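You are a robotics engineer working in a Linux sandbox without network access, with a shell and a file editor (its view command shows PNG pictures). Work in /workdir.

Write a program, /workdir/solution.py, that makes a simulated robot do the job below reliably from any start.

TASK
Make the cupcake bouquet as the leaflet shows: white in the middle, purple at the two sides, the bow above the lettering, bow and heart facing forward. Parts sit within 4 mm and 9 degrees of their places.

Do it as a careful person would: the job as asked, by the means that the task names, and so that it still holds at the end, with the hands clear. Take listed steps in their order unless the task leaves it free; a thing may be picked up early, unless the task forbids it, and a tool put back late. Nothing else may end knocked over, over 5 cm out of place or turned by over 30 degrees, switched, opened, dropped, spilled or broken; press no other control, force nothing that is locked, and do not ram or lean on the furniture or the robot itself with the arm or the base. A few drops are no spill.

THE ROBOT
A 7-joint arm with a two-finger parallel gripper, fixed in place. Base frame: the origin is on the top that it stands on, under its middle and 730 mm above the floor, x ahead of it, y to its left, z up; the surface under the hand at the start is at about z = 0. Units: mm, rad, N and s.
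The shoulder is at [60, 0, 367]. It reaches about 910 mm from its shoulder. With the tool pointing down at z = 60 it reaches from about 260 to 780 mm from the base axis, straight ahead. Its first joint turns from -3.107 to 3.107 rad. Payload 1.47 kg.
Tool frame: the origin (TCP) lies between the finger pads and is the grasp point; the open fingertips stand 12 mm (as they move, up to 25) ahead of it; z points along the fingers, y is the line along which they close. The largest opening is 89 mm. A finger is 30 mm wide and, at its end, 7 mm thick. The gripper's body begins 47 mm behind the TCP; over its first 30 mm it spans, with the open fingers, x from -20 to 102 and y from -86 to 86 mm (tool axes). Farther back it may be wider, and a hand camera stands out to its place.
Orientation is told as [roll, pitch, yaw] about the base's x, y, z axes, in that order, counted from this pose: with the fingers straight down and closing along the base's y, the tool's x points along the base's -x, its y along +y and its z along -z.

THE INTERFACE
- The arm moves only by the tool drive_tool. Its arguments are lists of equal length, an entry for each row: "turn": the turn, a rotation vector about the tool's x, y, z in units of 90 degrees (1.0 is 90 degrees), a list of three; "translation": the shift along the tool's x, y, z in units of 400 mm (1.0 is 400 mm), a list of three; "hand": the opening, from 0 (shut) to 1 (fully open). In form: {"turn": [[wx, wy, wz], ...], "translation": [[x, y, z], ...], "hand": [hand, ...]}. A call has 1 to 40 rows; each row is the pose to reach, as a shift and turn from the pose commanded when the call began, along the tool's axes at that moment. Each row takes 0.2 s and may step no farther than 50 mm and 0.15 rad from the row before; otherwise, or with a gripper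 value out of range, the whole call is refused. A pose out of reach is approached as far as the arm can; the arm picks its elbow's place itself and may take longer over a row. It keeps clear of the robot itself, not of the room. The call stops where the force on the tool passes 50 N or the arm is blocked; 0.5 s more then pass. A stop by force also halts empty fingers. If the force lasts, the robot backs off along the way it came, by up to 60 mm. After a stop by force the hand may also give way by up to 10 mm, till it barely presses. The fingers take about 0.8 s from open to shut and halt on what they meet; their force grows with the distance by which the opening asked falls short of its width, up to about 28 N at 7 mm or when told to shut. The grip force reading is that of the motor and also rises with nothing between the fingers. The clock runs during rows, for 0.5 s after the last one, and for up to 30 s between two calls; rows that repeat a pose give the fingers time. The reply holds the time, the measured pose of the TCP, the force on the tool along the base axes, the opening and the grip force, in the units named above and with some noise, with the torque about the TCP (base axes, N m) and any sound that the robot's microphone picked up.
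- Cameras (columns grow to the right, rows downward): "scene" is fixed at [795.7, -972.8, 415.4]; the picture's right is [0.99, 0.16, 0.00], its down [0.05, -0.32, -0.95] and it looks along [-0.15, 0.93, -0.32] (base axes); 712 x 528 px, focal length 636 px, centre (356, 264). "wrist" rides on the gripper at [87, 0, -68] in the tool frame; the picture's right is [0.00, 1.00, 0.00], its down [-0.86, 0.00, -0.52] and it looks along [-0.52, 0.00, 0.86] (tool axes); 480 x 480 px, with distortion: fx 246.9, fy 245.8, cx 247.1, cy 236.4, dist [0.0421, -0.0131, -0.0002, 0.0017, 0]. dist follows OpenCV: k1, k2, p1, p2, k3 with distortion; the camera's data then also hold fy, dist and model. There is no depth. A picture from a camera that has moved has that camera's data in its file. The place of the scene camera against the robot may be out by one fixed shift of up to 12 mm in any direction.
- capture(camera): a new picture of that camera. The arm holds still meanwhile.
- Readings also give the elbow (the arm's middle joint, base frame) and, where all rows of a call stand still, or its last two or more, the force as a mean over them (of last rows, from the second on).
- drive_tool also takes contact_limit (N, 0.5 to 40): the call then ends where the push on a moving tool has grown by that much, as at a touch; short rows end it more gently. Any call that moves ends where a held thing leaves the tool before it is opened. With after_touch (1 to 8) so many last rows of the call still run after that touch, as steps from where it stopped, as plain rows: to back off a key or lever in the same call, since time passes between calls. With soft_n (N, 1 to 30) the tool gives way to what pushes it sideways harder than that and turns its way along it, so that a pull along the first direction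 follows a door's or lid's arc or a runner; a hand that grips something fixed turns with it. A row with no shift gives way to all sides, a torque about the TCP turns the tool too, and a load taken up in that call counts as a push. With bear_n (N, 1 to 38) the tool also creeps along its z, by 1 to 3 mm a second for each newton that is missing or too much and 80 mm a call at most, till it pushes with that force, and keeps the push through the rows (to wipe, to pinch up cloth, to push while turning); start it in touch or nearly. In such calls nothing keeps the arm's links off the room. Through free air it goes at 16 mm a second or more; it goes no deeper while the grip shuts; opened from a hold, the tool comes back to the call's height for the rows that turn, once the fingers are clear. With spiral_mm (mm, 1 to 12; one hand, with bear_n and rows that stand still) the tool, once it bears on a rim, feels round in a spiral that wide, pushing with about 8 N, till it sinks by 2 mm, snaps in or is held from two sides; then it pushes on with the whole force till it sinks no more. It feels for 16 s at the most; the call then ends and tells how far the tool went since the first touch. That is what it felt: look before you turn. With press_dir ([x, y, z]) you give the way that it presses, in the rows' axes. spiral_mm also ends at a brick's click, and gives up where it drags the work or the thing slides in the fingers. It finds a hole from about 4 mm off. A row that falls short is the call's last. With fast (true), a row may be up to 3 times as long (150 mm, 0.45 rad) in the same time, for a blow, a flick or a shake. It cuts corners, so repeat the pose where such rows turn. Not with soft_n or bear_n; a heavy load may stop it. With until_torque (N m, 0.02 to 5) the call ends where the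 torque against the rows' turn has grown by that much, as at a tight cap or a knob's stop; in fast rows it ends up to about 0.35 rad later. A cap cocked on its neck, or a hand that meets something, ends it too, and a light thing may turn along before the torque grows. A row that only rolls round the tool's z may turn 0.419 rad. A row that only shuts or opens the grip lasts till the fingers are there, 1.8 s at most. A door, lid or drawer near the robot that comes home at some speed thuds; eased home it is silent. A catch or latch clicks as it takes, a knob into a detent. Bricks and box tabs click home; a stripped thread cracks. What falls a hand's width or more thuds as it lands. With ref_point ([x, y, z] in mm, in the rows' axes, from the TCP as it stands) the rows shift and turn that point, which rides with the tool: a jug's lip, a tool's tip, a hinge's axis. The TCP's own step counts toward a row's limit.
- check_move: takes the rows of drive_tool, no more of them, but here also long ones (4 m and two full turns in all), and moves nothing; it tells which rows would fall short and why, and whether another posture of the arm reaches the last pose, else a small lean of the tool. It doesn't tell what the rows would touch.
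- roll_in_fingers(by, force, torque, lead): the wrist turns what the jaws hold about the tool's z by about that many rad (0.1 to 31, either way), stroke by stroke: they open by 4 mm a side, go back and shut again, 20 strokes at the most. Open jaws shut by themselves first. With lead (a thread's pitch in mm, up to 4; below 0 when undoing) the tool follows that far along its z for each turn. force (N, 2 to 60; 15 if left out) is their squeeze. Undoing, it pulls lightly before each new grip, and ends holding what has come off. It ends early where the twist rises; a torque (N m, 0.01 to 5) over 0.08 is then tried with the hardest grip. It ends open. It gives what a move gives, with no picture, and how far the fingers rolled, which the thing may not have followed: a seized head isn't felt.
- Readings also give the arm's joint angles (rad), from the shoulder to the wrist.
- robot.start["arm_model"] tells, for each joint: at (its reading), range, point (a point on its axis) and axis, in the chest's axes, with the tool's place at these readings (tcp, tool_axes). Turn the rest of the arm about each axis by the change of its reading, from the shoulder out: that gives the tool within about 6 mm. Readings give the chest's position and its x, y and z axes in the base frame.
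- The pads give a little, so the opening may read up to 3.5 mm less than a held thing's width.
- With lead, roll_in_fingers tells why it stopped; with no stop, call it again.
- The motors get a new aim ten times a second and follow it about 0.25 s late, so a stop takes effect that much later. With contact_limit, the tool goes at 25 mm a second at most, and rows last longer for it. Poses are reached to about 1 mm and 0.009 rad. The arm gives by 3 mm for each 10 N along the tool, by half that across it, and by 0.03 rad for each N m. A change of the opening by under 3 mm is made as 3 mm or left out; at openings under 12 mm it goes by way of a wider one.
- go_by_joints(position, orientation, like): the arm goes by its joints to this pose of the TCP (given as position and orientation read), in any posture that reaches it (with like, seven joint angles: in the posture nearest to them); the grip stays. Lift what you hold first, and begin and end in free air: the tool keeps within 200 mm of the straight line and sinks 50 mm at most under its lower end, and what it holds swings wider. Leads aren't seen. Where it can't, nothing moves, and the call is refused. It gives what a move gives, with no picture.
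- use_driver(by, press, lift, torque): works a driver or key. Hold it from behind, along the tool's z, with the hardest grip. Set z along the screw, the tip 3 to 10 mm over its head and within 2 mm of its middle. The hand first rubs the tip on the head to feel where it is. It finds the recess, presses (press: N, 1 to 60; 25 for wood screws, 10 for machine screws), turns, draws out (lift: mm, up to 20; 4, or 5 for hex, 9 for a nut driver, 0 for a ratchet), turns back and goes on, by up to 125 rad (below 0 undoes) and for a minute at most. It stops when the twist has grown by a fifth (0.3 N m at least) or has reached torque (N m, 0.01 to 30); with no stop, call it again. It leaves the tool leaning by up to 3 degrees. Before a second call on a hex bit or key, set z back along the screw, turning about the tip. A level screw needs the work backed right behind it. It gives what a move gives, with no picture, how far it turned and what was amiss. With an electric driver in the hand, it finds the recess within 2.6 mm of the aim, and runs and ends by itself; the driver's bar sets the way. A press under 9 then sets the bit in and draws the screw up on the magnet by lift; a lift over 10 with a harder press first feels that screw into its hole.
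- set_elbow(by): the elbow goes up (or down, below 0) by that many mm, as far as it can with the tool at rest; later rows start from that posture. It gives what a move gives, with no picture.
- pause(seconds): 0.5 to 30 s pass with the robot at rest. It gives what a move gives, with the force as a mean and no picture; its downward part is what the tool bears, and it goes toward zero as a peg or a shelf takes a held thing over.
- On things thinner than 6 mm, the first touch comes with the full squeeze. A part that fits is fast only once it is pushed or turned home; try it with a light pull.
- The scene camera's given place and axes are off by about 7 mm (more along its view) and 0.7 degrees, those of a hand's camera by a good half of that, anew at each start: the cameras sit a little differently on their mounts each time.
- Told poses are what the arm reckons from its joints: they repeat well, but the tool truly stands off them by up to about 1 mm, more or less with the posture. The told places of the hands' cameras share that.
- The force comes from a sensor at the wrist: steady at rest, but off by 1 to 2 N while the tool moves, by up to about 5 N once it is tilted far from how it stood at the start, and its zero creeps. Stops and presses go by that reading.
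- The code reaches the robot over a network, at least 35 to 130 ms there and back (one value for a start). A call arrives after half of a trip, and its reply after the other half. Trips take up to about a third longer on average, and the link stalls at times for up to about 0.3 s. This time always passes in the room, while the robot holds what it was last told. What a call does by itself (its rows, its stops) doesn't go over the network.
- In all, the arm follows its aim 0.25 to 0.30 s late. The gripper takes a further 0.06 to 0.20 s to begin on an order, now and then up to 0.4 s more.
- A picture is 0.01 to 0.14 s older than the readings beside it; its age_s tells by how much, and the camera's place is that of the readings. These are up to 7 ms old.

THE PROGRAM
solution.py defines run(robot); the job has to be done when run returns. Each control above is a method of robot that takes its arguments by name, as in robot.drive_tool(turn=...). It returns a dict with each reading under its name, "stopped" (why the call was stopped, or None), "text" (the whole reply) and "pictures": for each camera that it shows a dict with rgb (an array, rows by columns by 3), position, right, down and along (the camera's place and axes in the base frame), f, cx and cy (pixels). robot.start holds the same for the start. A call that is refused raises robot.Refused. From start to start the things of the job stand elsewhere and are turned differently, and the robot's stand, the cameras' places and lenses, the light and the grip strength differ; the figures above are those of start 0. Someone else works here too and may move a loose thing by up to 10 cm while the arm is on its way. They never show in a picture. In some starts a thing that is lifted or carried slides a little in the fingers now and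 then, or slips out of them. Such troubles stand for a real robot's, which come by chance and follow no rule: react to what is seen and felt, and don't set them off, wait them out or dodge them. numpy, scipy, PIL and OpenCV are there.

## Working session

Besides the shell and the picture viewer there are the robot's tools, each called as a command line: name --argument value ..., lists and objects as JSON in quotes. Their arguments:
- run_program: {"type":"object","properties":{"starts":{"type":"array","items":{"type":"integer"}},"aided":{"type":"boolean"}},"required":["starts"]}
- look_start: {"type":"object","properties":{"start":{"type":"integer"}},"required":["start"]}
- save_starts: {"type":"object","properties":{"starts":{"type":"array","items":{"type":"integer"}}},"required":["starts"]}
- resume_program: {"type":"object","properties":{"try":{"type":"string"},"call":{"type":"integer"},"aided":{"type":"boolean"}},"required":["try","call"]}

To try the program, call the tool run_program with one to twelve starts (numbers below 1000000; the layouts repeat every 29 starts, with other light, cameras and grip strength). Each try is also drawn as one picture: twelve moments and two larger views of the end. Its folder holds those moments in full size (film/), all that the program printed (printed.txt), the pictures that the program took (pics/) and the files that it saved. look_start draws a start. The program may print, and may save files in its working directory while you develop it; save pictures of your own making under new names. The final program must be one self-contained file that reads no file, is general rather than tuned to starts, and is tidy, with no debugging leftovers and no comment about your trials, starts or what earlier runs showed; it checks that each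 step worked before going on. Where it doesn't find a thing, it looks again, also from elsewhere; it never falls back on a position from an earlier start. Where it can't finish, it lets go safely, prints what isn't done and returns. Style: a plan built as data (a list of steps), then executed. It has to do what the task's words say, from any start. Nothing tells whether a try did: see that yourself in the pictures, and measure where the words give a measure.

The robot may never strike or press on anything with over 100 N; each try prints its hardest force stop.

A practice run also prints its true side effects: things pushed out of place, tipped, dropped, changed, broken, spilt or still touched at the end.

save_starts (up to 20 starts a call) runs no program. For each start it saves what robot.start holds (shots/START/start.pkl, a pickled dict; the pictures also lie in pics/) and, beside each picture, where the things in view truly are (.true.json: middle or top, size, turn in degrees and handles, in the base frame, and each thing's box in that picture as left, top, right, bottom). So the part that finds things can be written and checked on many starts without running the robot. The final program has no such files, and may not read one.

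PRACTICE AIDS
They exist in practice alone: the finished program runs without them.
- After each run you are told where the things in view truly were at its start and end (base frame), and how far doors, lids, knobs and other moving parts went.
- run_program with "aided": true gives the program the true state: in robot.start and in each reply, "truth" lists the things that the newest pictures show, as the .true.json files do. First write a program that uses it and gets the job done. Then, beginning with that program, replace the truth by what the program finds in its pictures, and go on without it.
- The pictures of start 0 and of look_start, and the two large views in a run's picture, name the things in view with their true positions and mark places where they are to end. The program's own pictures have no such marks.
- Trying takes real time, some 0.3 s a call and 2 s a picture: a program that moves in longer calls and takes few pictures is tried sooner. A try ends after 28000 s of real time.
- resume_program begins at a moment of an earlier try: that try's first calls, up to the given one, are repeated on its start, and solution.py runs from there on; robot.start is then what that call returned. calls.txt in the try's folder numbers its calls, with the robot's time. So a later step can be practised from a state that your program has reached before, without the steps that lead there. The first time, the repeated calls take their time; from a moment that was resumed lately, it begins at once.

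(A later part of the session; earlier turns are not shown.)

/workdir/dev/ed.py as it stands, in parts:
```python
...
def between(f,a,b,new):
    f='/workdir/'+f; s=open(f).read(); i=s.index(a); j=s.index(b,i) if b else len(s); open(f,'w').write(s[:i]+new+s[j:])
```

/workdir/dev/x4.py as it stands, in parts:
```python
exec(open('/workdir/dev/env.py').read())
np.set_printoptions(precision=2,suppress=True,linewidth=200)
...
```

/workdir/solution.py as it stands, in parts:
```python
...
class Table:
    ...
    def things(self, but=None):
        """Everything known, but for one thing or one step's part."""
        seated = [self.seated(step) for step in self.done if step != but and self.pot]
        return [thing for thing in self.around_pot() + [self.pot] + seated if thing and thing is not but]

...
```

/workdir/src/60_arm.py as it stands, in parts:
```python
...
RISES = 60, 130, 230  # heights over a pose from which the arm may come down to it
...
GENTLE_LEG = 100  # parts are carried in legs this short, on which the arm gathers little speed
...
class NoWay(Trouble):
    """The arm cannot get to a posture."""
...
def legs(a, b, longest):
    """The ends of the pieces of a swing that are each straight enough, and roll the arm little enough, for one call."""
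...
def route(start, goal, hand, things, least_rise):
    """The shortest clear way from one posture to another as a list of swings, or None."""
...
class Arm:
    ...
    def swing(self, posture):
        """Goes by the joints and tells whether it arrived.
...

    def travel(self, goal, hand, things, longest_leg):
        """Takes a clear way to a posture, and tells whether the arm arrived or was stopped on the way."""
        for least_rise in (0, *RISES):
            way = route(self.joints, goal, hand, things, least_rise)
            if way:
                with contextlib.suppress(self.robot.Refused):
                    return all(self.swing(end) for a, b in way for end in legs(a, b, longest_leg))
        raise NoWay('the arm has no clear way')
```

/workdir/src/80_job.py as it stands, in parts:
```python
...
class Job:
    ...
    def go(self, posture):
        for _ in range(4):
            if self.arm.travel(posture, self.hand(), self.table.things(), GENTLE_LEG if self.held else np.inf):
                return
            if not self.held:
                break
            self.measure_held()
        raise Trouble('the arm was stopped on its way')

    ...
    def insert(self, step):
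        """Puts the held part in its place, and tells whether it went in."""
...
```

```bash
cd /workdir; cat > /tmp/e.py <<'E'
import sys; sys.path.insert(0,'/workdir/dev'); from ed import *
between('src/60_arm.py','    def travel(',None,'''    def travel(self, goal, hand, things, carrying):
        """Takes a clear way to a posture, and tells whether the arm arrived or was stopped on the way."""
        for least_rise in (0, *RISES):
            way = route(self.joints, goal, hand, things, least_rise)
            if way:
                ends = [end for a, b in way for end in legs(a, b, GENTLE_LEG if carrying else np.inf)]
                with contextlib.suppress(self.robot.Refused):
                    return all(self.swing(end) and not (carrying and self.stopped) for end in ends)
        raise NoWay('the arm has no clear way')
''')
sub('src/80_job.py',"self.table.things(), GENTLE_LEG if self.held else np.inf):","self.table.things(), carrying=bool(self.held)):")
E
python3 /tmp/e.py; dev/build.sh final; awk 'length>120' solution.py; grep -n "_LOG\|NOTE\|print(\|open(" solution.py; python3 -m pyflakes solution.py 2>&1 | head; grep -n "#" solution.py | cut -c1-150 | head -70; sed -n '/^def best_drag/,/^# ---/p;/    def fetch/,/    def set_aside/p' solution.py
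```

```text
1966 solution.py
1965:        print(f'Stopped because {trouble}. Not done: {", ".join(left) or "the last check"}.')
python3.13: No module named pyflakes
21:# ---------------------------------------------------------------- poses (4 x 4 matrices)
95:# ---------------------------------------------------------------- the arm's shape
103:JOINT_MIN = np.array([-3.054, -2.024, -3.054, 0.4, -3.054, -1.658, -3.054])  # 0.4: elbow straight
204:# ---------------------------------------------------------------- shapes, made of convex parts
207:FAR = 45.0  # clearances above this are not told apart
330:BULK = {CUP: [(6, 7), (28, 27)], HEART: [(5, 6), (30, 8), (55, 8), (80, 10), (115, 29)],  # balls: height, radius
361:# ---------------------------------------------------------------- pictures
363:COLOURS = {  # hue and its spread in degrees, then the saturations from which it counts at all and in full
384:    if colour == 'green':  # against the light, the leaves on a cup look almost black
402:        self.error = np.r_[np.zeros(6), -0.003, -0.5, -0.5]  # shift, turn, focal length, centre
407:        self.cast = np.median(tints[np.abs(tints - tints[::500][np.argmax(shared)]).max(1) < 0.04], 0)  # the grey table
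504:# ---------------------------------------------------------------- fitting shapes to pictures
551:            seen &= outside > 1  # a rim thinner than this is not resolved
633:        matched['golden'] = max(matched['golden'], area['golden'] / 4)  # foil may mirror the grey table instead
665:# ---------------------------------------------------------------- finding things on the table
670:DRAWINGS = [(-132, 187, 1), (5, 192, 0.7), (138, 190, 0.6),  # x, y, darkness
674:PATTERNS = {  # the patches of colour by which each kind shows up from above
685:RESTS = {  # the ways a part may stand or lie, the usual ones first: tilt in degrees, height of its middle
690:FLOORS = {CUP: (0, 10), HEART: (8, 8), BOW: (8, 8), **{kind: (0, 4) for kind in CUPCAKES}}  # on table, tray or rack
695:SURE, LIKELY, FAINT = 0.6, 0.35, 0.24  # scores of evidence
696:ENOUGH = {kind: 0.48 if kind in CUPCAKES else SURE for kind in RESTS}  # the score that ends a search
782:        elif tilt % 180:  # the patch of colour that led here may be either end of the part
867:# ---------------------------------------------------------------- the plan, in the leaflet's order
882:FOOT_HEIGHT = {CUP: -20, HEART: -22, BOW: -22, WHITE: 3, PINK: 3, PURPLE: 3}  # over the socket's mouth
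883:SEAT_DEPTH = {CUP: 20, HEART: 22, BOW: 22, WHITE: 13, PINK: 13, PURPLE: 13}  # how far a part goes in
884:NUDGES = [(0, 0), (3.3, 0), (-3.3, 0), (6.6, 0), (-6.6, 0), (0, 2), (0, -2)]  # along the pads, across them
905:# ---------------------------------------------------------------- what stands on the table
910:        self.pot_gone = True  # if it has been seen, its last place is kept clear of all the same
913:        self.ground = []  # places where parts have stood, and so where there is table
1022:# ---------------------------------------------------------------- moving the arm
1024:RISES = 60, 130, 230  # heights over a pose from which the arm may come down to it
1025:TOLLS = {25: 1, 6: 12}  # how dear a swing is that keeps so far off things
1026:GENTLE_LEG = 100  # parts are carried in legs this short, on which the arm gathers little speed
1031:    blame = 8  # the cost that it adds to the tool pose aimed at
1193:# ---------------------------------------------------------------- choosing grips
1197:    'width',  # of the part, between the pads
1198:    'turns',  # of that line from the part's y, in degrees
1199:    'height',  # of that line on the part
1200:    'lean',  # how far the fingers may lean from the part's axis, in degrees
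1201:    'spots',  # where the line may meet the pads: off their middle and behind their ends, the best first
1202:    'squeeze'])  # the openings to ask for, one after the other
1215:SET_DOWN = {CUP: (0, 50, 90), HEART: (90,), BOW: (90,),  # the tilts, in degrees, at which a part may be set down
1218:RELEASE = 9.0  # how much wider than a part the fingers open to let it go
1219:BACK_TO_FRONT = 20  # the cost of turning a pick round; its two faces look alike
1222:Grip = namedtuple('Grip', 'cost hold tool opening posture')  # `tool` is told in the part's frame
1304:    if width == STICK and ends[0, 2, 2] > 0.5:  # on their way out, the fingers would take a standing pick along
1319:    blind = leans < -20 * DEG  # the part hides its own foot from the camera
1372:# ---------------------------------------------------------------- doing the job
1375:REGRIPS = 6, 100, 100  # the cost of setting a part down and taking it again, time after time
1415:    if seen.kind is CUP and seen.tilt > 25 * DEG:  # its bowl has the same outline either way up
1452:        slid.pose = pose(-1.3 * frame[:3, 2]) @ slid.pose  # rounded edges make a part look a little farther off
1485:        self.sweep_shifts = itertools.cycle((0, 15, -12, 8, -6))  # in degrees: each sweep looks from elsewhere
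1486:        self.work, self.failed = None, []  # tool poses: the latest aim, and those that led to trouble
1487:        self.pot_stayed = False  # it seemed to have moved during this step, but close views denied that
1489:    # looking
1555:            self.arm.grip(FULL_OPENING)  # shut fingers hide the middle of the picture
1580:    # moving
1611:    # taking a part
1639:        thing.pose = pose(seen.pose[:3, 3], axes_along(seen.axis, across))  # of all that look alike, the least turned
1774:    # putting a part in its place
1881:    # checking
1899:    # working through the plan
def best_drag(pick, others):
    """The way to draw a fallen pick by its head to a near and free place, with the hand leaning outward; or None."""
    outward, hand = about(2, bearing(pick.middle)) @ X, hand_balls(DRAG_OPENING)
    head = apply(pick.pose, np.vstack([part.points for part in pick.kind.parts[1:]])) + 3 * Z
    strokes = lathe((50, 0), (90, 0), (140, 0), sides=24)
    strokes = strokes[clearance(head + np.linspace(0, strokes, 16)[1:, :, None], 0, others).min(0) > 0.5]
    rings = pick.middle + strokes[:, None] + lathe((55, 0), sides=12)
    worth = -strokes @ outward - 250 * (clearance(rings[:, :, None], 0, others) < 0).mean(1)
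    drags = []
    for lean, turned in itertools.product((0.5, 1, 1.5), (0, -0.5, 0.5)):
        axes = axes_along(about(2, turned) @ outward * lean - Z, Z)
        tool = pose(np.r_[pick.middle[:2], head[:, 2].max()], axes) @ pose((15, 0, -fingertip(DRAG_OPENING)))
        costs, hovers = stroke_costs(np.tile(tool, (len(strokes), 1, 1)), [HOVER * Z, strokes], hand, others)
        drags += [Drag(costs[i] - worth[i], tool, strokes[i], hovers[i]) for i in np.flatnonzero(costs < np.inf)]
    return min(drags, key=lambda drag: drag.cost, default=None)


# ---------------------------------------------------------------- doing the job
    def fetch(self, step):
        """Takes a part for a step. One that is hard to bring to its place is first set down in a handier way."""
        table, kind = self.table, step.kind
        for regrip in REGRIPS[1:] if kind in PICKS else REGRIPS:
            if not any(thing.kind is kind for thing in table.loose):
                self.find_missing()
            things = [thing for thing in table.loose if thing.kind is kind]
            things = [thing for thing in things if on_pot(thing)] or things
            if not things:
                raise Trouble(f'no {kind.name} was found')
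            direct = self.choose(things, [table.seated(step).pose])
            if direct.cost > regrip + 4 and self.set_aside(things, direct.useful, direct.cost - regrip):
                continue
            if direct.thing:
                return self.take(direct.thing, direct.useful)
            for thing in things:
                self.sight(thing, self.close_views(thing))
                if kind in PICKS and abs(thing.axis[2]) < 0.4 and not on_pot(thing):
                    self.draw_in(thing)
            break
        raise Trouble(f'no {kind.name} can be gripped')

    def draw_in(self, pick):
        """Draws a fallen pick towards the robot, if there is room, with the fingertips pressed on its head."""
        arm, drag = self.arm, best_drag(pick, self.table.things(but=pick))
        if drag:
            arm.grip(DRAG_OPENING)
            self.go(drag.posture)
            if arm.slide(drag.tool, pace=4, contact_limit=3) < 12:
                arm.bear(-Z, bear_n=3)
                arm.bear(-Z, drag.stroke, bear_n=3)
            self.withdraw(Z, HOVER)
            self.table.forget(pick)
            raise Lost(pick.kind, pick.middle + drag.stroke)

    def set_aside(self, things, useful, budget):
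```

```bash
cd /workdir && wc -l solution.py && grep -n "def best_drag" -A45 solution.py | head -90
```

```text
1966 solution.py
1355:def best_drag(pick, others):
1356-    """The way to draw a fallen pick by its head to a near and free place, with the hand leaning outward; or None."""
1357-    outward, hand = about(2, bearing(pick.middle)) @ X, hand_balls(DRAG_OPENING)
1358-    head = apply(pick.pose, np.vstack([part.points for part in pick.kind.parts[1:]])) + 3 * Z
1359-    strokes = lathe((50, 0), (90, 0), (140, 0), sides=24)
1360-    strokes = strokes[clearance(head + np.linspace(0, strokes, 16)[1:, :, None], 0, others).min(0) > 0.5]
1361-    rings = pick.middle + strokes[:, None] + lathe((55, 0), sides=12)
1362-    worth = -strokes @ outward - 250 * (clearance(rings[:, :, None], 0, others) < 0).mean(1)
1363-    drags = []
1364-    for lean, turned in itertools.product((0.5, 1, 1.5), (0, -0.5, 0.5)):
1365-        axes = axes_along(about(2, turned) @ outward * lean - Z, Z)
1366-        tool = pose(np.r_[pick.middle[:2], head[:, 2].max()], axes) @ pose((15, 0, -fingertip(DRAG_OPENING)))
1367-        costs, hovers = stroke_costs(np.tile(tool, (len(strokes), 1, 1)), [HOVER * Z, strokes], hand, others)
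1368-        drags += [Drag(costs[i] - worth[i], tool, strokes[i], hovers[i]) for i in np.flatnonzero(costs < np.inf)]
1369-    return min(drags, key=lambda drag: drag.cost, default=None)
1370-
1371-
1372-# ---------------------------------------------------------------- doing the job
1373-
1374-ATTEMPTS = 6
1375-REGRIPS = 6, 100, 100  # the cost of setting a part down and taking it again, time after time
1376-TOUCH = {kind: dict(contact_limit=3) if kind in CUPCAKES else dict(contact_limit=8, soft_n=1.8) for kind in HOLDS}
1377-
1378-Choice = namedtuple('Choice', 'cost thing useful')
1379-
1380-
1381-def camera_at(eye, sight, up):
1382-    return pose(eye, axes_along(sight, np.cross(sight, up)))
1383-
1384-
1385-def sweep(start, shift):
1386-    """Camera poses that cover the table: along an inner ring and back along an outer one."""
1387-    rings = [(480, 470, -26, np.linspace(-100, 80, 5)), (490, 550, 11, np.linspace(75, -105, 7))]
1388-    cameras = []
1389-    for radius, height, lean, azimuths in rings:
1390-        for azimuth in azimuths[::-1] if start > 0 else azimuths:
1391-            outward = about(2, (azimuth + shift) * DEG) @ X
1392-            sight = outward * math.sin(lean * DEG) - Z * math.cos(lean * DEG)
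1393-            cameras.append(camera_at(SHOULDER * X + radius * outward + height * Z, sight, outward))
1394-    return cameras
1395-
1396-
1397-def stand(thing, views, others, reach):
1398-    """A part fitted as standing quite upright, with its score."""
1399-    axes = axes_along(Z, thing.pose[:3, 0] + 1e-3 * X)
1400-    start, spread = Thing(thing.kind, pose(thing.middle - thing.kind.middle, axes)), UPRIGHT.copy()
```

```bash
cd /workdir && grep -n "def clearance" -A22 solution.py; grep -n "def stroke_costs" -A30 solution.py
```

```text
345:def clearance(centres, radii, things):
346-    """The least gap between balls (..., k) and the table or any of the things."""
347-    radii = np.broadcast_to(radii, centres.shape[:-1]).ravel()
348-    flat = centres.reshape(-1, 3)
349-    gap = np.minimum(flat[:, 2] - radii, FAR)
350-    for thing in things:
351-        near = np.flatnonzero(norm(flat - thing.middle, axis=1) - radii - thing.kind.radius < gap)
352-        local = apply(inv(thing.pose), flat[near])
353-        for part in thing.kind.parts:
354-            close = norm(local - part.centre, axis=1) - radii[near] - part.radius < gap[near]
355-            if part.facing is None and close.any():
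356-                i = near[close]
357-                gap[i] = np.minimum(gap[i], (local[close] @ DIRECTIONS.T - part.support).max(1) - radii[i])
358-    return gap.reshape(centres.shape[:-1]).min(-1)
359-
360-
361-# ---------------------------------------------------------------- pictures
362-
363-COLOURS = {  # hue and its spread in degrees, then the saturations from which it counts at all and in full
364-    'green': (138, 30, 0.12, 0.3), 'olive': (90, 22, 0.18, 0.3), 'leaf': (120, 45, 0.14, 0.26),
365-    'pink': (335, 20, 0.12, 0.3), 'red': (357, 13, 0.4, 0.58), 'purple': (272, 27, 0.12, 0.28),
366-    'wood': (35, 15, 0.28, 0.45), 'golden': (44, 24, 0.25, 0.62)}
367-
1264:def stroke_costs(tools, strokes, hand, things):
1265-    """The cost of working at each tool pose, going there and away straight along the strokes.
1266-
1267-    It is infinite where that cannot be done. Also gives the postures at the first stroke's far end.
1268-    """
1269-    costs, hovers = np.full(len(tools), np.inf), np.zeros((len(tools), 7))
1270-    gap = clearance(*hand_at(tools, hand), things)
1271-    left = np.flatnonzero(gap > 1.5)
1272-    q = postures(tools[left])
1273-    left, q = left[np.isfinite(q[:, 0])], q[np.isfinite(q[:, 0])]
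1274-    costs[left] = awkwardness(q)
1275-    for stroke in strokes[::-1]:
1276-        hovers[left] = postures((pose(stroke) @ tools)[left], near=q)
1277-        smooth = np.abs(hovers[left] - q).max(1) < 0.8
1278-        costs[left[~smooth]] = np.inf
1279-        left, q = left[smooth], q[smooth]
1280-        costs[left] += 0.5 * awkwardness(hovers[left])
1281-        for share in (0, 0.15, 0.35, 0.65, 1):
1282-            gap[left] = np.minimum(gap[left], clearance(*robot_balls(q + (hovers[left] - q) * share, hand), things))
1283-    return np.where(gap > 1.2, costs + 15 / np.maximum(gap, 1), np.inf), hovers
1284-
1285-
1286-def distrust(tools, failed):
1287-    """What tool poses cost for being like those that have led to trouble; too much of it rules them out."""
1288-    costs = np.zeros(len(tools))
1289-    for tool, blame in failed:
1290-        off = tools - tool
1291-        costs += blame * ((norm(off[:, :3, 3], axis=1) < 25) & (norm(off[:, :3, :3], axis=(1, 2)) < 0.5))
1292-    return np.where(costs > 40, np.inf, costs)
1293-
1294-
```

run_program --starts '[187,188,189,190,191,192,193,194,195,196,197,198]'

```text
start 187: the program ran to its end; ended at 656 s after 524 calls; force stops 0; side effects: none; picture: runs/067_start187/film.png
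truly, at the start (base frame, mm): bouquet pot middle [355.0, -318.0, 59.0], turned 101.0 degrees; green stem cup middle [680.0, -64.0, 19.0], turned 159.0 degrees; green stem cup middle [658.0, -134.0, 16.0], turned 120.0 degrees; green stem cup middle [636.0, -391.0, 19.0], turned -72.0 degrees; green stem cup middle [570.0, -181.0, 29.0], turned -180.0 degrees; green stem cup middle [500.0, -181.0, 29.0], turned -180.0 degrees; green stem cup middle [451.0, -485.0, 19.0], turned 45.0 degrees; green stem cup middle [612.0, -255.0, 23.0], turned -95.0 degrees; white rose cupcake middle [89.0, -254.0, 28.0], turned 78.0 degrees; purple rose cupcake middle [5.0, -311.0, 28.0], turned 125.0 degrees; pink rose cupcake middle [326.0, -108.0, 24.0], turned -157.0 degrees; pink rose cupcake middle [-48.0, -224.0, 28.0], turned -141.0 degrees; purple rose cupcake middle [147.0, -360.0, 28.0], turned -66.0 degrees; pink rose cupcake middle [21.0, -239.0, 28.0], turned -47.0 degrees; pink rose cupcake middle [73.0, -326.0, 28.0], turned 0.0 degrees; pink bow pick middle [710.0, -255.0, 55.0], turned -180.0 degrees
truly, at the end (base frame, mm): bouquet pot middle [355.0, -318.0, 59.0], turned 101.0 degrees; green stem cup middle [365.0, -384.0, 99.0], turned 82.0 degrees; green stem cup middle [402.0, -275.0, 99.0], turned 171.0 degrees; green stem cup middle [302.0, -362.0, 99.0], turned -121.0 degrees; green stem cup middle [415.0, -340.0, 99.0], turned -127.0 degrees; green stem cup middle [339.0, -254.0, 99.0], turned 121.0 degrees; green stem cup middle [289.0, -298.0, 99.0], turned 17.0 degrees; green stem cup middle [352.0, -318.0, 117.0], turned -67.0 degrees; white rose cupcake middle [353.0, -319.0, 145.0], turned 107.0 degrees; purple rose cupcake middle [336.0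, -240.0, 124.0], turned -106.0 degrees; pink rose cupcake middle [276.0, -294.0, 124.0], turned -157.0 degrees; pink rose cupcake middle [427.0, -343.0, 124.0], turned -78.0 degrees; purple rose cupcake middle [368.0, -397.0, 124.0], turned -36.0 degrees; pink rose cupcake middle [412.0, -266.0, 124.0], turned -49.0 degrees; pink rose cupcake middle [292.0, -371.0, 124.0], turned 31.0 degrees; pink bow pick middle [447.0, -299.0, 112.0], turned 101.0 degrees

start 188: the program ran to its end; ended at 833 s after 597 calls; force stops 0; side effects: none; picture: runs/067_start188/film.png
truly, at the start (base frame, mm): bouquet pot middle [405.0, -31.0, 59.0], turned -135.0 degrees; green stem cup middle [595.0, 361.0, 19.0], turned 149.0 degrees; green stem cup middle [678.0, 137.0, 29.0], turned -112.0 degrees; green stem cup middle [747.0, 110.0, 29.0], turned -112.0 degrees; green stem cup middle [652.0, 73.0, 29.0], turned -112.0 degrees; green stem cup middle [626.0, 8.0, 29.0], turned -112.0 degrees; green stem cup middle [662.0, -53.0, 15.0], turned -1.0 degrees; green stem cup middle [721.0, 45.0, 29.0], turned -112.0 degrees; white rose cupcake middle [209.0, -167.0, 28.0], turned 131.0 degrees; purple rose cupcake middle [273.0, -365.0, 24.0], turned 43.0 degrees; pink rose cupcake middle [261.0, -120.0, 28.0], turned -135.0 degrees; pink rose cupcake middle [104.0, -259.0, 28.0], turned -88.0 degrees; purple rose cupcake middle [493.0, -139.0, 24.0], turned -149.0 degrees; pink rose cupcake middle [156.0, -213.0, 28.0], turned 6.0 degrees; pink rose cupcake middle [287.0, -203.0, 28.0], turned 145.0 degrees; pink bow pick middle [773.0, 175.0, 55.0], turned -112.0 degrees
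truly, at the end (base frame, mm): bouquet pot middle [405.0, -31.0, 59.0], turned -135.0 degrees; green stem cup middle [360.0, -81.0, 99.0], turned 42.0 degrees; green stem cup middle [471.0, -50.0, 99.0], turned -100.0 degrees; green stem cup middle [343.0, -17.0, 99.0], turned 43.0 degrees; green stem cup middle [453.0, 14.0, 99.0], turned -44.0 degrees; green stem cup middle [425.0, -97.0, 99.0], turned 174.0 degrees; green stem cup middle [407.0, -33.0, 117.0], turned 69.0 degrees; green stem cup middle [389.0, 31.0, 99.0], turned -172.0 degrees; white rose cupcake middle [407.0, -33.0, 145.0], turned 177.0 degrees; purple rose cupcake middle [350.0, -90.0, 124.0], turned 110.0 degrees; pink rose cupcake middle [330.0, -13.0, 124.0], turned -24.0 degrees; pink rose cupcake middle [428.0, -111.0, 124.0], turned 35.0 degrees; purple rose cupcake middle [463.0, 24.0, 124.0], turned -62.0 degrees; pink rose cupcake middle [386.0, 43.0, 124.0], turned 96.0 degrees; pink rose cupcake middle [485.0, -53.0, 124.0], turned -143.0 degrees; pink bow pick middle [338.0, 35.0, 112.0], turned -135.0 degrees

start 189: the program ran to its end; ended at 956 s after 648 calls; force stops 0; side effects: none; picture: runs/067_start189/film.png
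truly, at the start (base frame, mm): bouquet pot middle [389.0, -32.0, 59.0], turned -131.0 degrees; green stem cup middle [617.0, 412.0, 27.0], turned -50.0 degrees; green stem cup middle [513.0, 279.0, 29.0], turned -126.0 degrees; green stem cup middle [573.0, 235.0, 29.0], turned -126.0 degrees; green stem cup middle [472.0, 223.0, 29.0], turned -126.0 degrees; green stem cup middle [430.0, 167.0, 29.0], turned -126.0 degrees; green stem cup middle [539.0, 116.0, 16.0], turned -122.0 degrees; green stem cup middle [686.0, 94.0, 19.0], turned -3.0 degrees; white rose cupcake middle [135.0, -175.0, 28.0], turned 147.0 degrees; purple rose cupcake middle [260.0, -325.0, 24.0], turned -133.0 degrees; pink rose cupcake middle [174.0, -117.0, 28.0], turned -119.0 degrees; pink rose cupcake middle [59.0, -292.0, 28.0], turned -72.0 degrees; purple rose cupcake middle [276.0, -155.0, 28.0], turned 164.0 degrees; pink rose cupcake middle [97.0, -234.0, 28.0], turned 22.0 degrees; pink rose cupcake middle [197.0, -216.0, 28.0], turned 69.0 degrees; pink bow pick middle [614.0, 292.0, 55.0], turned -126.0 degrees
truly, at the end (base frame, mm): bouquet pot middle [389.0, -32.0, 59.0], turned -131.0 degrees; green stem cup middle [370.0, 29.0, 99.0], turned 119.0 degrees; green stem cup middle [435.0, 16.0, 99.0], turned -135.0 degrees; green stem cup middle [326.0, -21.0, 99.0], turned 114.0 degrees; green stem cup middle [456.0, -47.0, 99.0], turned -124.0 degrees; green stem cup middle [347.0, -84.0, 99.0], turned 144.0 degrees; green stem cup middle [392.0, -34.0, 117.0], turned -178.0 degrees; green stem cup middle [413.0, -97.0, 99.0], turned -32.0 degrees; white rose cupcake middle [392.0, -34.0, 145.0], turned -103.0 degrees; purple rose cupcake middle [445.0, 26.0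, 124.0], turned -61.0 degrees; pink rose cupcake middle [313.0, -19.0, 124.0], turned -126.0 degrees; pink rose cupcake middle [470.0, -49.0, 124.0], turned 100.0 degrees; purple rose cupcake middle [339.0, -95.0, 124.0], turned 158.0 degrees; pink rose cupcake middle [365.0, 41.0, 124.0], turned 149.0 degrees; pink rose cupcake middle [417.0, -110.0, 124.0], turned 121.0 degrees; pink bow pick middle [301.0, 40.0, 6.0], turned 68.0 degrees
Stopped because no bow can be gripped. Not done: bow (front).

start 190: the program ran to its end; ended at 784 s after 591 calls; force stops 0; side effects: none; picture: runs/067_start190/film.png
truly, at the start (base frame, mm): bouquet pot middle [288.0, -364.0, 59.0], turned -3.0 degrees; green stem cup middle [680.0, -155.0, 20.0], turned 8.0 degrees; green stem cup middle [586.0, -78.0, 19.0], turned -94.0 degrees; green stem cup middle [589.0, -267.0, 29.0], turned -179.0 degrees; green stem cup middle [577.0, -165.0, 20.0], turned -40.0 degrees; green stem cup middle [488.0, -81.0, 19.0], turned -60.0 degrees; green stem cup middle [422.0, -261.0, 20.0], turned -170.0 degrees; green stem cup middle [519.0, -269.0, 29.0], turned -179.0 degrees; white rose cupcake middle [70.0, -186.0, 28.0], turned 90.0 degrees; purple rose cupcake middle [16.0, -359.0, 24.0], turned -67.0 degrees; pink rose cupcake middle [308.0, -181.0, 24.0], turned -63.0 degrees; pink rose cupcake middle [-70.0, -186.0, 28.0], turned -129.0 degrees; purple rose cupcake middle [140.0, -260.0, 28.0], turned -82.0 degrees; pink rose cupcake middle [0.0, -186.0, 28.0], turned -35.0 degrees; pink rose cupcake middle [70.0, -260.0, 28.0], turned 12.0 degrees; pink bow pick middle [659.0, -265.0, 55.0], turned -179.0 degrees
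truly, at the end (base frame, mm): bouquet pot middle [288.0, -364.0, 59.0], turned -3.0 degrees; green stem cup middle [318.0, -420.0, 99.0], turned -99.0 degrees; green stem cup middle [324.0, -305.0, 99.0], turned -151.0 degrees; green stem cup middle [252.0, -417.0, 99.0], turned 90.0 degrees; green stem cup middle [288.0, -361.0, 117.0], turned 60.0 degrees; green stem cup middle [258.0, -302.0, 99.0], turned -52.0 degrees; green stem cup middle [355.0, -364.0, 99.0], turned 90.0 degrees; green stem cup middle [222.0, -357.0, 99.0], turned 88.0 degrees; white rose cupcake middle [289.0, -362.0, 145.0], turned 95.0 degrees; purple rose cupcake middle [208.0, -357.0, 124.0], turned -29.0 degrees; pink rose cupcake middle [252.0, -290.0, 124.0], turned -47.0 degrees; pink rose cupcake middle [244.0, -428.0, 124.0], turned -19.0 degrees; purple rose cupcake middle [368.0, -365.0, 124.0], turned -40.0 degrees; pink rose cupcake middle [324.0, -433.0, 124.0], turned -30.0 degrees; pink rose cupcake middle [332.0, -294.0, 124.0], turned 72.0 degrees; pink bow pick middle [283.0, -458.0, 112.0], turned -3.0 degrees

start 191: the program ran to its end; ended at 759 s after 556 calls; force stops 0; side effects: none; picture: runs/067_start191/film.png
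truly, at the start (base frame, mm): bouquet pot middle [518.0, -143.0, 59.0], turned 140.0 degrees; green stem cup middle [219.0, 14.0, 19.0], turned 156.0 degrees; green stem cup middle [335.0, 154.0, 29.0], turned -56.0 degrees; green stem cup middle [397.0, 195.0, 29.0], turned -56.0 degrees; green stem cup middle [248.0, -105.0, 19.0], turned 165.0 degrees; green stem cup middle [323.0, -233.0, 19.0], turned -121.0 degrees; green stem cup middle [515.0, 76.0, 20.0], turned 102.0 degrees; green stem cup middle [435.0, 137.0, 29.0], turned -56.0 degrees; white rose cupcake middle [600.0, -384.0, 28.0], turned -154.0 degrees; purple rose cupcake middle [697.0, -414.0, 28.0], turned -107.0 degrees; pink rose cupcake middle [569.0, -321.0, 28.0], turned -60.0 degrees; pink rose cupcake middle [714.0, -502.0, 28.0], turned -93.0 degrees; purple rose cupcake middle [636.0, -289.0, 28.0], turned 34.0 degrees; pink rose cupcake middle [631.0, -447.0, 28.0], turned 81.0 degrees; pink rose cupcake middle [709.0, -200.0, 24.0], turned 117.0 degrees; pink bow pick middle [358.0, 253.0, 55.0], turned -56.0 degrees
truly, at the end (base frame, mm): bouquet pot middle [518.0, -143.0, 59.0], turned 140.0 degrees; green stem cup middle [516.0, -145.0, 117.0], turned -87.0 degrees; green stem cup middle [505.0, -211.0, 99.0], turned -84.0 degrees; green stem cup middle [568.0, -187.0, 99.0], turned -152.0 degrees; green stem cup middle [527.0, -80.0, 99.0], turned 173.0 degrees; green stem cup middle [465.0, -103.0, 99.0], turned -99.0 degrees; green stem cup middle [578.0, -122.0, 99.0], turned -173.0 degrees; green stem cup middle [454.0, -168.0, 99.0], turned -70.0 degrees; white rose cupcake middle [515.0, -145.0, 145.0], turned -121.0 degrees; purple rose cupcake middle [454.0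, -95.0, 124.0], turned 52.0 degrees; pink rose cupcake middle [503.0, -224.0, 124.0], turned -80.0 degrees; pink rose cupcake middle [529.0, -66.0, 124.0], turned 97.0 degrees; purple rose cupcake middle [579.0, -196.0, 124.0], turned 68.0 degrees; pink rose cupcake middle [441.0, -173.0, 124.0], turned -24.0 degrees; pink rose cupcake middle [591.0, -117.0, 124.0], turned 144.0 degrees; pink bow pick middle [578.0, -70.0, 112.0], turned 140.0 degrees

start 192: the program ran to its end; ended at 975 s after 674 calls; force stops 0; side effects: none; picture: runs/067_start192/film.png
truly, at the start (base frame, mm): bouquet pot middle [351.0, -438.0, 59.0], turned -83.0 degrees; green stem cup middle [797.0, -230.0, 27.0], turned 172.0 degrees; green stem cup middle [722.0, -264.0, 23.0], turned 92.0 degrees; green stem cup middle [665.0, -309.0, 29.0], turned -177.0 degrees; green stem cup middle [591.0, -239.0, 29.0], turned -177.0 degrees; green stem cup middle [521.0, -243.0, 29.0], turned -177.0 degrees; green stem cup middle [501.0, -410.0, 19.0], turned -78.0 degrees; green stem cup middle [562.0, -313.0, 27.0], turned 172.0 degrees; white rose cupcake middle [116.0, -212.0, 28.0], turned 80.0 degrees; purple rose cupcake middle [23.0, -325.0, 26.0], turned 96.0 degrees; pink rose cupcake middle [185.0, -224.0, 28.0], turned 174.0 degrees; pink rose cupcake middle [-22.0, -189.0, 28.0], turned -139.0 degrees; purple rose cupcake middle [173.0, -297.0, 28.0], turned -92.0 degrees; pink rose cupcake middle [47.0, -201.0, 28.0], turned -45.0 degrees; pink rose cupcake middle [136.0, -411.0, 24.0], turned -147.0 degrees; pink bow pick middle [734.0, -305.0, 55.0], turned -177.0 degrees
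truly, at the end (base frame, mm): bouquet pot middle [351.0, -439.0, 59.0], turned -83.0 degrees; green stem cup middle [302.0, -478.0, 99.0], turned -15.0 degrees; green stem cup middle [354.0, -438.0, 117.0], turned -6.0 degrees; green stem cup middle [415.0, -464.0, 99.0], turned -150.0 degrees; green stem cup middle [407.0, -398.0, 99.0], turned 100.0 degrees; green stem cup middle [346.0, -372.0, 99.0], turned -179.0 degrees; green stem cup middle [363.0, -504.0, 99.0], turned 2.0 degrees; green stem cup middle [293.0, -413.0, 99.0], turned 75.0 degrees; white rose cupcake middle [354.0, -438.0, 145.0], turned 85.0 degrees; purple rose cupcake middle [364.0, -518.0, 124.0], turned -136.0 degrees; pink rose cupcake middle [428.0, -469.0, 124.0], turned -72.0 degrees; pink rose cupcake middle [281.0, -407.0, 124.0], turned -67.0 degrees; purple rose cupcake middle [345.0, -359.0, 124.0], turned -66.0 degrees; pink rose cupcake middle [291.0, -487.0, 124.0], turned 39.0 degrees; pink rose cupcake middle [418.0, -389.0, 124.0], turned -85.0 degrees; pink bow pick middle [254.0, -459.0, 6.0], turned -167.0 degrees
Stopped because no bow can be gripped. Not done: bow (front).

start 193: the program ran to its end; ended at 705 s after 514 calls; force stops 0; side effects: none; picture: runs/067_start193/film.png
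truly, at the start (base frame, mm): bouquet pot middle [461.0, -60.0, 59.0], turned -141.0 degrees; green stem cup middle [661.0, 315.0, 20.0], turned 35.0 degrees; green stem cup middle [616.0, 218.0, 29.0], turned -135.0 degrees; green stem cup middle [642.0, 132.0, 23.0], turned -16.0 degrees; green stem cup middle [566.0, 169.0, 29.0], turned -135.0 degrees; green stem cup middle [355.0, 183.0, 19.0], turned 33.0 degrees; green stem cup middle [569.0, 67.0, 29.0], turned -135.0 degrees; green stem cup middle [665.0, -23.0, 19.0], turned -61.0 degrees; white rose cupcake middle [219.0, -129.0, 28.0], turned 129.0 degrees; purple rose cupcake middle [197.0, -256.0, 28.0], turned -96.0 degrees; pink rose cupcake middle [273.0, -85.0, 28.0], turned -137.0 degrees; pink rose cupcake middle [110.0, -217.0, 28.0], turned -90.0 degrees; purple rose cupcake middle [346.0, -181.0, 27.0], turned -6.0 degrees; pink rose cupcake middle [164.0, -173.0, 28.0], turned 4.0 degrees; pink rose cupcake middle [320.0, -294.0, 24.0], turned 67.0 degrees; pink bow pick middle [718.0, 216.0, 55.0], turned -135.0 degrees
truly, at the end (base frame, mm): bouquet pot middle [461.0, -60.0, 59.0], turned -141.0 degrees; green stem cup middle [401.0, -38.0, 99.0], turned 117.0 degrees; green stem cup middle [515.0, -20.0, 99.0], turned -108.0 degrees; green stem cup middle [463.0, -62.0, 117.0], turned -150.0 degrees; green stem cup middle [525.0, -86.0, 99.0], turned -118.0 degrees; green stem cup middle [453.0, 4.0, 99.0], turned 11.0 degrees; green stem cup middle [411.0, -104.0, 99.0], turned -145.0 degrees; green stem cup middle [473.0, -128.0, 99.0], turned -63.0 degrees; white rose cupcake middle [461.0, -63.0, 145.0], turned 169.0 degrees; purple rose cupcake middle [400.0, -112.0, 124.0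], turned -69.0 degrees; pink rose cupcake middle [450.0, 17.0, 124.0], turned -171.0 degrees; pink rose cupcake middle [475.0, -141.0, 124.0], turned 10.0 degrees; purple rose cupcake middle [526.0, -12.0, 124.0], turned 114.0 degrees; pink rose cupcake middle [389.0, -33.0, 124.0], turned 85.0 degrees; pink rose cupcake middle [537.0, -92.0, 124.0], turned 124.0 degrees; pink bow pick middle [402.0, 14.0, 112.0], turned -141.0 degrees

start 194: the program ran to its end; ended at 634 s after 499 calls; force stops 0; side effects: none; picture: runs/067_start194/film.png
truly, at the start (base frame, mm): bouquet pot middle [397.0, -415.0, 59.0], turned 174.0 degrees; green stem cup middle [706.0, -145.0, 19.0], turned 74.0 degrees; green stem cup middle [690.0, -281.0, 29.0], turned -180.0 degrees; green stem cup middle [690.0, -355.0, 29.0], turned -180.0 degrees; green stem cup middle [620.0, -281.0, 29.0], turned -180.0 degrees; green stem cup middle [550.0, -281.0, 29.0], turned -180.0 degrees; green stem cup middle [565.0, -448.0, 19.0], turned 165.0 degrees; green stem cup middle [590.0, -545.0, 19.0], turned 88.0 degrees; white rose cupcake middle [125.0, -267.0, 28.0], turned 98.0 degrees; purple rose cupcake middle [124.0, -494.0, 24.0], turned -72.0 degrees; pink rose cupcake middle [194.0, -257.0, 28.0], turned -168.0 degrees; pink rose cupcake middle [-50.0, -343.0, 27.0], turned 100.0 degrees; purple rose cupcake middle [204.0, -330.0, 28.0], turned -74.0 degrees; pink rose cupcake middle [55.0, -277.0, 28.0], turned -27.0 degrees; pink rose cupcake middle [221.0, -517.0, 24.0], turned 120.0 degrees; pink bow pick middle [760.0, -355.0, 55.0], turned -180.0 degrees
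truly, at the end (base frame, mm): bouquet pot middle [397.0, -415.0, 59.0], turned 174.0 degrees; green stem cup middle [436.0, -365.0, 99.0], turned 34.0 degrees; green stem cup middle [370.0, -358.0, 99.0], turned 146.0 degrees; green stem cup middle [396.0, -418.0, 117.0], turned 110.0 degrees; green stem cup middle [463.0, -425.0, 99.0], turned -152.0 degrees; green stem cup middle [330.0, -411.0, 99.0], turned 141.0 degrees; green stem cup middle [357.0, -472.0, 99.0], turned 156.0 degrees; green stem cup middle [423.0, -479.0, 99.0], turned 122.0 degrees; white rose cupcake middle [396.0, -418.0, 145.0], turned 134.0 degrees; purple rose cupcake middle [317.0, -409.0, 124.0], turned -58.0 degrees; pink rose cupcake middle [443.0, -354.0, 124.0], turned 174.0 degrees; pink rose cupcake middle [350.0, -483.0, 124.0], turned -168.0 degrees; purple rose cupcake middle [476.0, -427.0, 124.0], turned 79.0 degrees; pink rose cupcake middle [364.0, -345.0, 124.0], turned 67.0 degrees; pink rose cupcake middle [429.0, -491.0, 124.0], turned -152.0 degrees; pink bow pick middle [406.0, -322.0, 112.0], turned 174.0 degrees

start 195: the program ran to its end; ended at 745 s after 548 calls; force stops 0; side effects: none; picture: runs/067_start195/film.png
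truly, at the start (base frame, mm): bouquet pot middle [373.0, -149.0, 59.0], turned -87.0 degrees; green stem cup middle [787.0, -200.0, 27.0], turned 149.0 degrees; green stem cup middle [660.0, -188.0, 20.0], turned 170.0 degrees; green stem cup middle [662.0, -289.0, 29.0], turned 176.0 degrees; green stem cup middle [598.0, -12.0, 19.0], turned 5.0 degrees; green stem cup middle [544.0, -101.0, 19.0], turned -162.0 degrees; green stem cup middle [522.0, -280.0, 29.0], turned 176.0 degrees; green stem cup middle [592.0, -285.0, 29.0], turned 176.0 degrees; white rose cupcake middle [170.0, -186.0, 28.0], turned 90.0 degrees; purple rose cupcake middle [78.0, -310.0, 26.0], turned 39.0 degrees; pink rose cupcake middle [240.0, -186.0, 28.0], turned -176.0 degrees; pink rose cupcake middle [-59.0, -242.0, 24.0], turned 111.0 degrees; purple rose cupcake middle [240.0, -260.0, 28.0], turned -82.0 degrees; pink rose cupcake middle [100.0, -186.0, 28.0], turned -35.0 degrees; pink rose cupcake middle [246.0, -362.0, 24.0], turned -157.0 degrees; pink bow pick middle [732.0, -294.0, 55.0], turned 176.0 degrees
truly, at the end (base frame, mm): bouquet pot middle [373.0, -149.0, 59.0], turned -87.0 degrees; green stem cup middle [320.0, -185.0, 99.0], turned -52.0 degrees; green stem cup middle [376.0, -149.0, 117.0], turned 169.0 degrees; green stem cup middle [317.0, -118.0, 99.0], turned -46.0 degrees; green stem cup middle [379.0, -215.0, 99.0], turned -54.0 degrees; green stem cup middle [373.0, -83.0, 99.0], turned -144.0 degrees; green stem cup middle [432.0, -113.0, 99.0], turned 149.0 degrees; green stem cup middle [435.0, -179.0, 99.0], turned -115.0 degrees; white rose cupcake middle [376.0, -149.0, 145.0], turned 111.0 degrees; purple rose cupcake middle [372.0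, -69.0, 124.0], turned 116.0 degrees; pink rose cupcake middle [444.0, -105.0, 124.0], turned -98.0 degrees; pink rose cupcake middle [305.0, -113.0, 124.0], turned -141.0 degrees; purple rose cupcake middle [380.0, -229.0, 124.0], turned -34.0 degrees; pink rose cupcake middle [309.0, -192.0, 124.0], turned -136.0 degrees; pink rose cupcake middle [447.0, -186.0, 124.0], turned -161.0 degrees; pink bow pick middle [279.0, -154.0, 112.0], turned -87.0 degrees

start 196: the program ran to its end; ended at 942 s after 738 calls; force stops 0; side effects: none; picture: runs/067_start196/film.png
truly, at the start (base frame, mm): bouquet pot middle [299.0, 33.0, 59.0], turned 49.0 degrees; green stem cup middle [530.0, 322.0, 19.0], turned 125.0 degrees; green stem cup middle [446.0, 275.0, 19.0], turned -161.0 degrees; green stem cup middle [598.0, 166.0, 29.0], turned -135.0 degrees; green stem cup middle [496.0, 169.0, 29.0], turned -135.0 degrees; green stem cup middle [446.0, 119.0, 29.0], turned -135.0 degrees; green stem cup middle [568.0, -128.0, 19.0], turned -24.0 degrees; green stem cup middle [548.0, 117.0, 29.0], turned -135.0 degrees; white rose cupcake middle [150.0, -155.0, 28.0], turned 137.0 degrees; purple rose cupcake middle [271.0, -399.0, 24.0], turned -48.0 degrees; pink rose cupcake middle [198.0, -104.0, 28.0], turned -129.0 degrees; purple rose cupcake middle [394.0, -193.0, 24.0], turned 149.0 degrees; pink rose cupcake middle [102.0, -206.0, 28.0], turned 12.0 degrees; pink rose cupcake middle [296.0, -297.0, 24.0], turned 53.0 degrees; pink bow pick middle [647.0, 216.0, 55.0], turned -135.0 degrees; red heart pick middle [700.0, 269.0, 76.0], turned -135.0 degrees
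truly, at the end (base frame, mm): bouquet pot middle [299.0, 33.0, 59.0], turned 49.0 degrees; green stem cup middle [340.0, 86.0, 99.0], turned 115.0 degrees; green stem cup middle [232.0, 48.0, 99.0], turned -158.0 degrees; green stem cup middle [297.0, 35.0, 117.0], turned -11.0 degrees; green stem cup middle [254.0, -15.0, 99.0], turned -118.0 degrees; green stem cup middle [275.0, 98.0, 99.0], turned 172.0 degrees; green stem cup middle [319.0, -27.0, 99.0], turned 32.0 degrees; green stem cup middle [362.0, 23.0, 99.0], turned -119.0 degrees; white rose cupcake middle [299.0, 36.0, 145.0], turned -176.0 degrees; purple rose cupcake middle [349.0, 97.0, 124.0], turned 39.0 degrees; pink rose cupcake middle [375.0, 20.0, 124.0], turned -58.0 degrees; pink rose cupcake middle [218.0, 50.0, 124.0], turned 128.0 degrees; purple rose cupcake middle [245.0, -25.0, 124.0], turned 136.0 degrees; pink rose cupcake middle [323.0, -40.0, 124.0], turned 110.0 degrees; pink rose cupcake middle [270.0, 111.0, 124.0], turned 126.0 degrees; pink bow pick middle [648.0, 216.0, 55.0], turned -135.0 degrees
Stopped because the arm has no clear way. Not done: heart (back), bow (front).

start 197: the program ran to its end; ended at 688 s after 515 calls; force stops 0; side effects: none; picture: runs/067_start197/film.png
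truly, at the start (base frame, mm): bouquet pot middle [395.0, 50.0, 59.0], turned 131.0 degrees; green stem cup middle [718.0, 309.0, 27.0], turned 92.0 degrees; green stem cup middle [616.0, 218.0, 29.0], turned -135.0 degrees; green stem cup middle [706.0, -72.0, 19.0], turned 96.0 degrees; green stem cup middle [566.0, 169.0, 29.0], turned -135.0 degrees; green stem cup middle [517.0, 119.0, 29.0], turned -135.0 degrees; green stem cup middle [582.0, -13.0, 19.0], turned -170.0 degrees; green stem cup middle [707.0, 46.0, 19.0], turned 141.0 degrees; white rose cupcake middle [186.0, -133.0, 28.0], turned 132.0 degrees; purple rose cupcake middle [256.0, -347.0, 24.0], turned 15.0 degrees; pink rose cupcake middle [291.0, -99.0, 28.0], turned 23.0 degrees; pink rose cupcake middle [81.0, -289.0, 27.0], turned -29.0 degrees; purple rose cupcake middle [342.0, -163.0, 26.0], turned -21.0 degrees; pink rose cupcake middle [133.0, -179.0, 28.0], turned 7.0 degrees; pink rose cupcake middle [291.0, -264.0, 24.0], turned 56.0 degrees; pink bow pick middle [718.0, 216.0, 55.0], turned -135.0 degrees
truly, at the end (base frame, mm): bouquet pot middle [395.0, 50.0, 59.0], turned 131.0 degrees; green stem cup middle [393.0, 48.0, 117.0], turned -31.0 degrees; green stem cup middle [414.0, 111.0, 99.0], turned 162.0 degrees; green stem cup middle [458.0, 61.0, 99.0], turned 151.0 degrees; green stem cup middle [327.0, 34.0, 99.0], turned -130.0 degrees; green stem cup middle [349.0, 98.0, 99.0], turned -169.0 degrees; green stem cup middle [371.0, -15.0, 99.0], turned -144.0 degrees; green stem cup middle [436.0, -2.0, 99.0], turned 119.0 degrees; white rose cupcake middle [393.0, 48.0, 145.0], turned 125.0 degrees; purple rose cupcake middle [445.0, -13.0, 124.0], turned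 103.0 degrees; pink rose cupcake middle [314.0, 32.0, 124.0], turned 93.0 degrees; pink rose cupcake middle [366.0, -28.0, 124.0], turned 33.0 degrees; purple rose cupcake middle [339.0, 108.0, 124.0], turned 80.0 degrees; pink rose cupcake middle [417.0, 124.0, 124.0], turned 89.0 degrees; pink rose cupcake middle [471.0, 63.0, 124.0], turned 48.0 degrees; pink bow pick middle [465.0, 112.0, 112.0], turned 132.0 degrees

start 198: the program ran to its end; ended at 725 s after 552 calls; force stops 0; side effects: none; picture: runs/067_start198/film.png
truly, at the start (base frame, mm): bouquet pot middle [298.0, 211.0, 59.0], turned -96.0 degrees; green stem cup middle [124.0, 502.0, 19.0], turned 87.0 degrees; green stem cup middle [102.0, 370.0, 19.0], turned -91.0 degrees; green stem cup middle [405.0, 522.0, 29.0], turned -89.0 degrees; green stem cup middle [332.0, 452.0, 29.0], turned -89.0 degrees; green stem cup middle [102.0, 275.0, 19.0], turned -91.0 degrees; green stem cup middle [407.0, 382.0, 29.0], turned -89.0 degrees; green stem cup middle [406.0, 452.0, 29.0], turned -89.0 degrees; white rose cupcake middle [234.0, -39.0, 28.0], turned 177.0 degrees; purple rose cupcake middle [404.0, -108.0, 24.0], turned 10.0 degrees; pink rose cupcake middle [237.0, 31.0, 28.0], turned -89.0 degrees; pink rose cupcake middle [272.0, -234.0, 26.0], turned 172.0 degrees; purple rose cupcake middle [361.0, 55.0, 26.0], turned 73.0 degrees; pink rose cupcake middle [230.0, -108.0, 28.0], turned 52.0 degrees; pink rose cupcake middle [439.0, -29.0, 24.0], turned 80.0 degrees; pink bow pick middle [405.0, 592.0, 55.0], turned -89.0 degrees
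truly, at the end (base frame, mm): bouquet pot middle [298.0, 211.0, 59.0], turned -96.0 degrees; green stem cup middle [241.0, 184.0, 99.0], turned -161.0 degrees; green stem cup middle [248.0, 250.0, 99.0], turned -146.0 degrees; green stem cup middle [355.0, 172.0, 99.0], turned -118.0 degrees; green stem cup middle [308.0, 277.0, 99.0], turned -52.0 degrees; green stem cup middle [302.0, 211.0, 117.0], turned -144.0 degrees; green stem cup middle [294.0, 145.0, 99.0], turned 174.0 degrees; green stem cup middle [362.0, 238.0, 99.0], turned -36.0 degrees; white rose cupcake middle [302.0, 213.0, 145.0], turned -128.0 degrees; purple rose cupcake middle [293.0, 131.0, 124.0], turned 49.0 degrees; pink rose cupcake middle [228.0, 179.0, 124.0], turned -57.0 degrees; pink rose cupcake middle [374.0, 244.0, 124.0], turned -103.0 degrees; purple rose cupcake middle [310.0, 290.0, 124.0], turned 111.0 degrees; pink rose cupcake middle [237.0, 258.0, 124.0], turned 134.0 degrees; pink rose cupcake middle [366.0, 164.0, 124.0], turned 137.0 degrees; pink bow pick middle [205.0, 222.0, 112.0], turned -96.0 degrees
```

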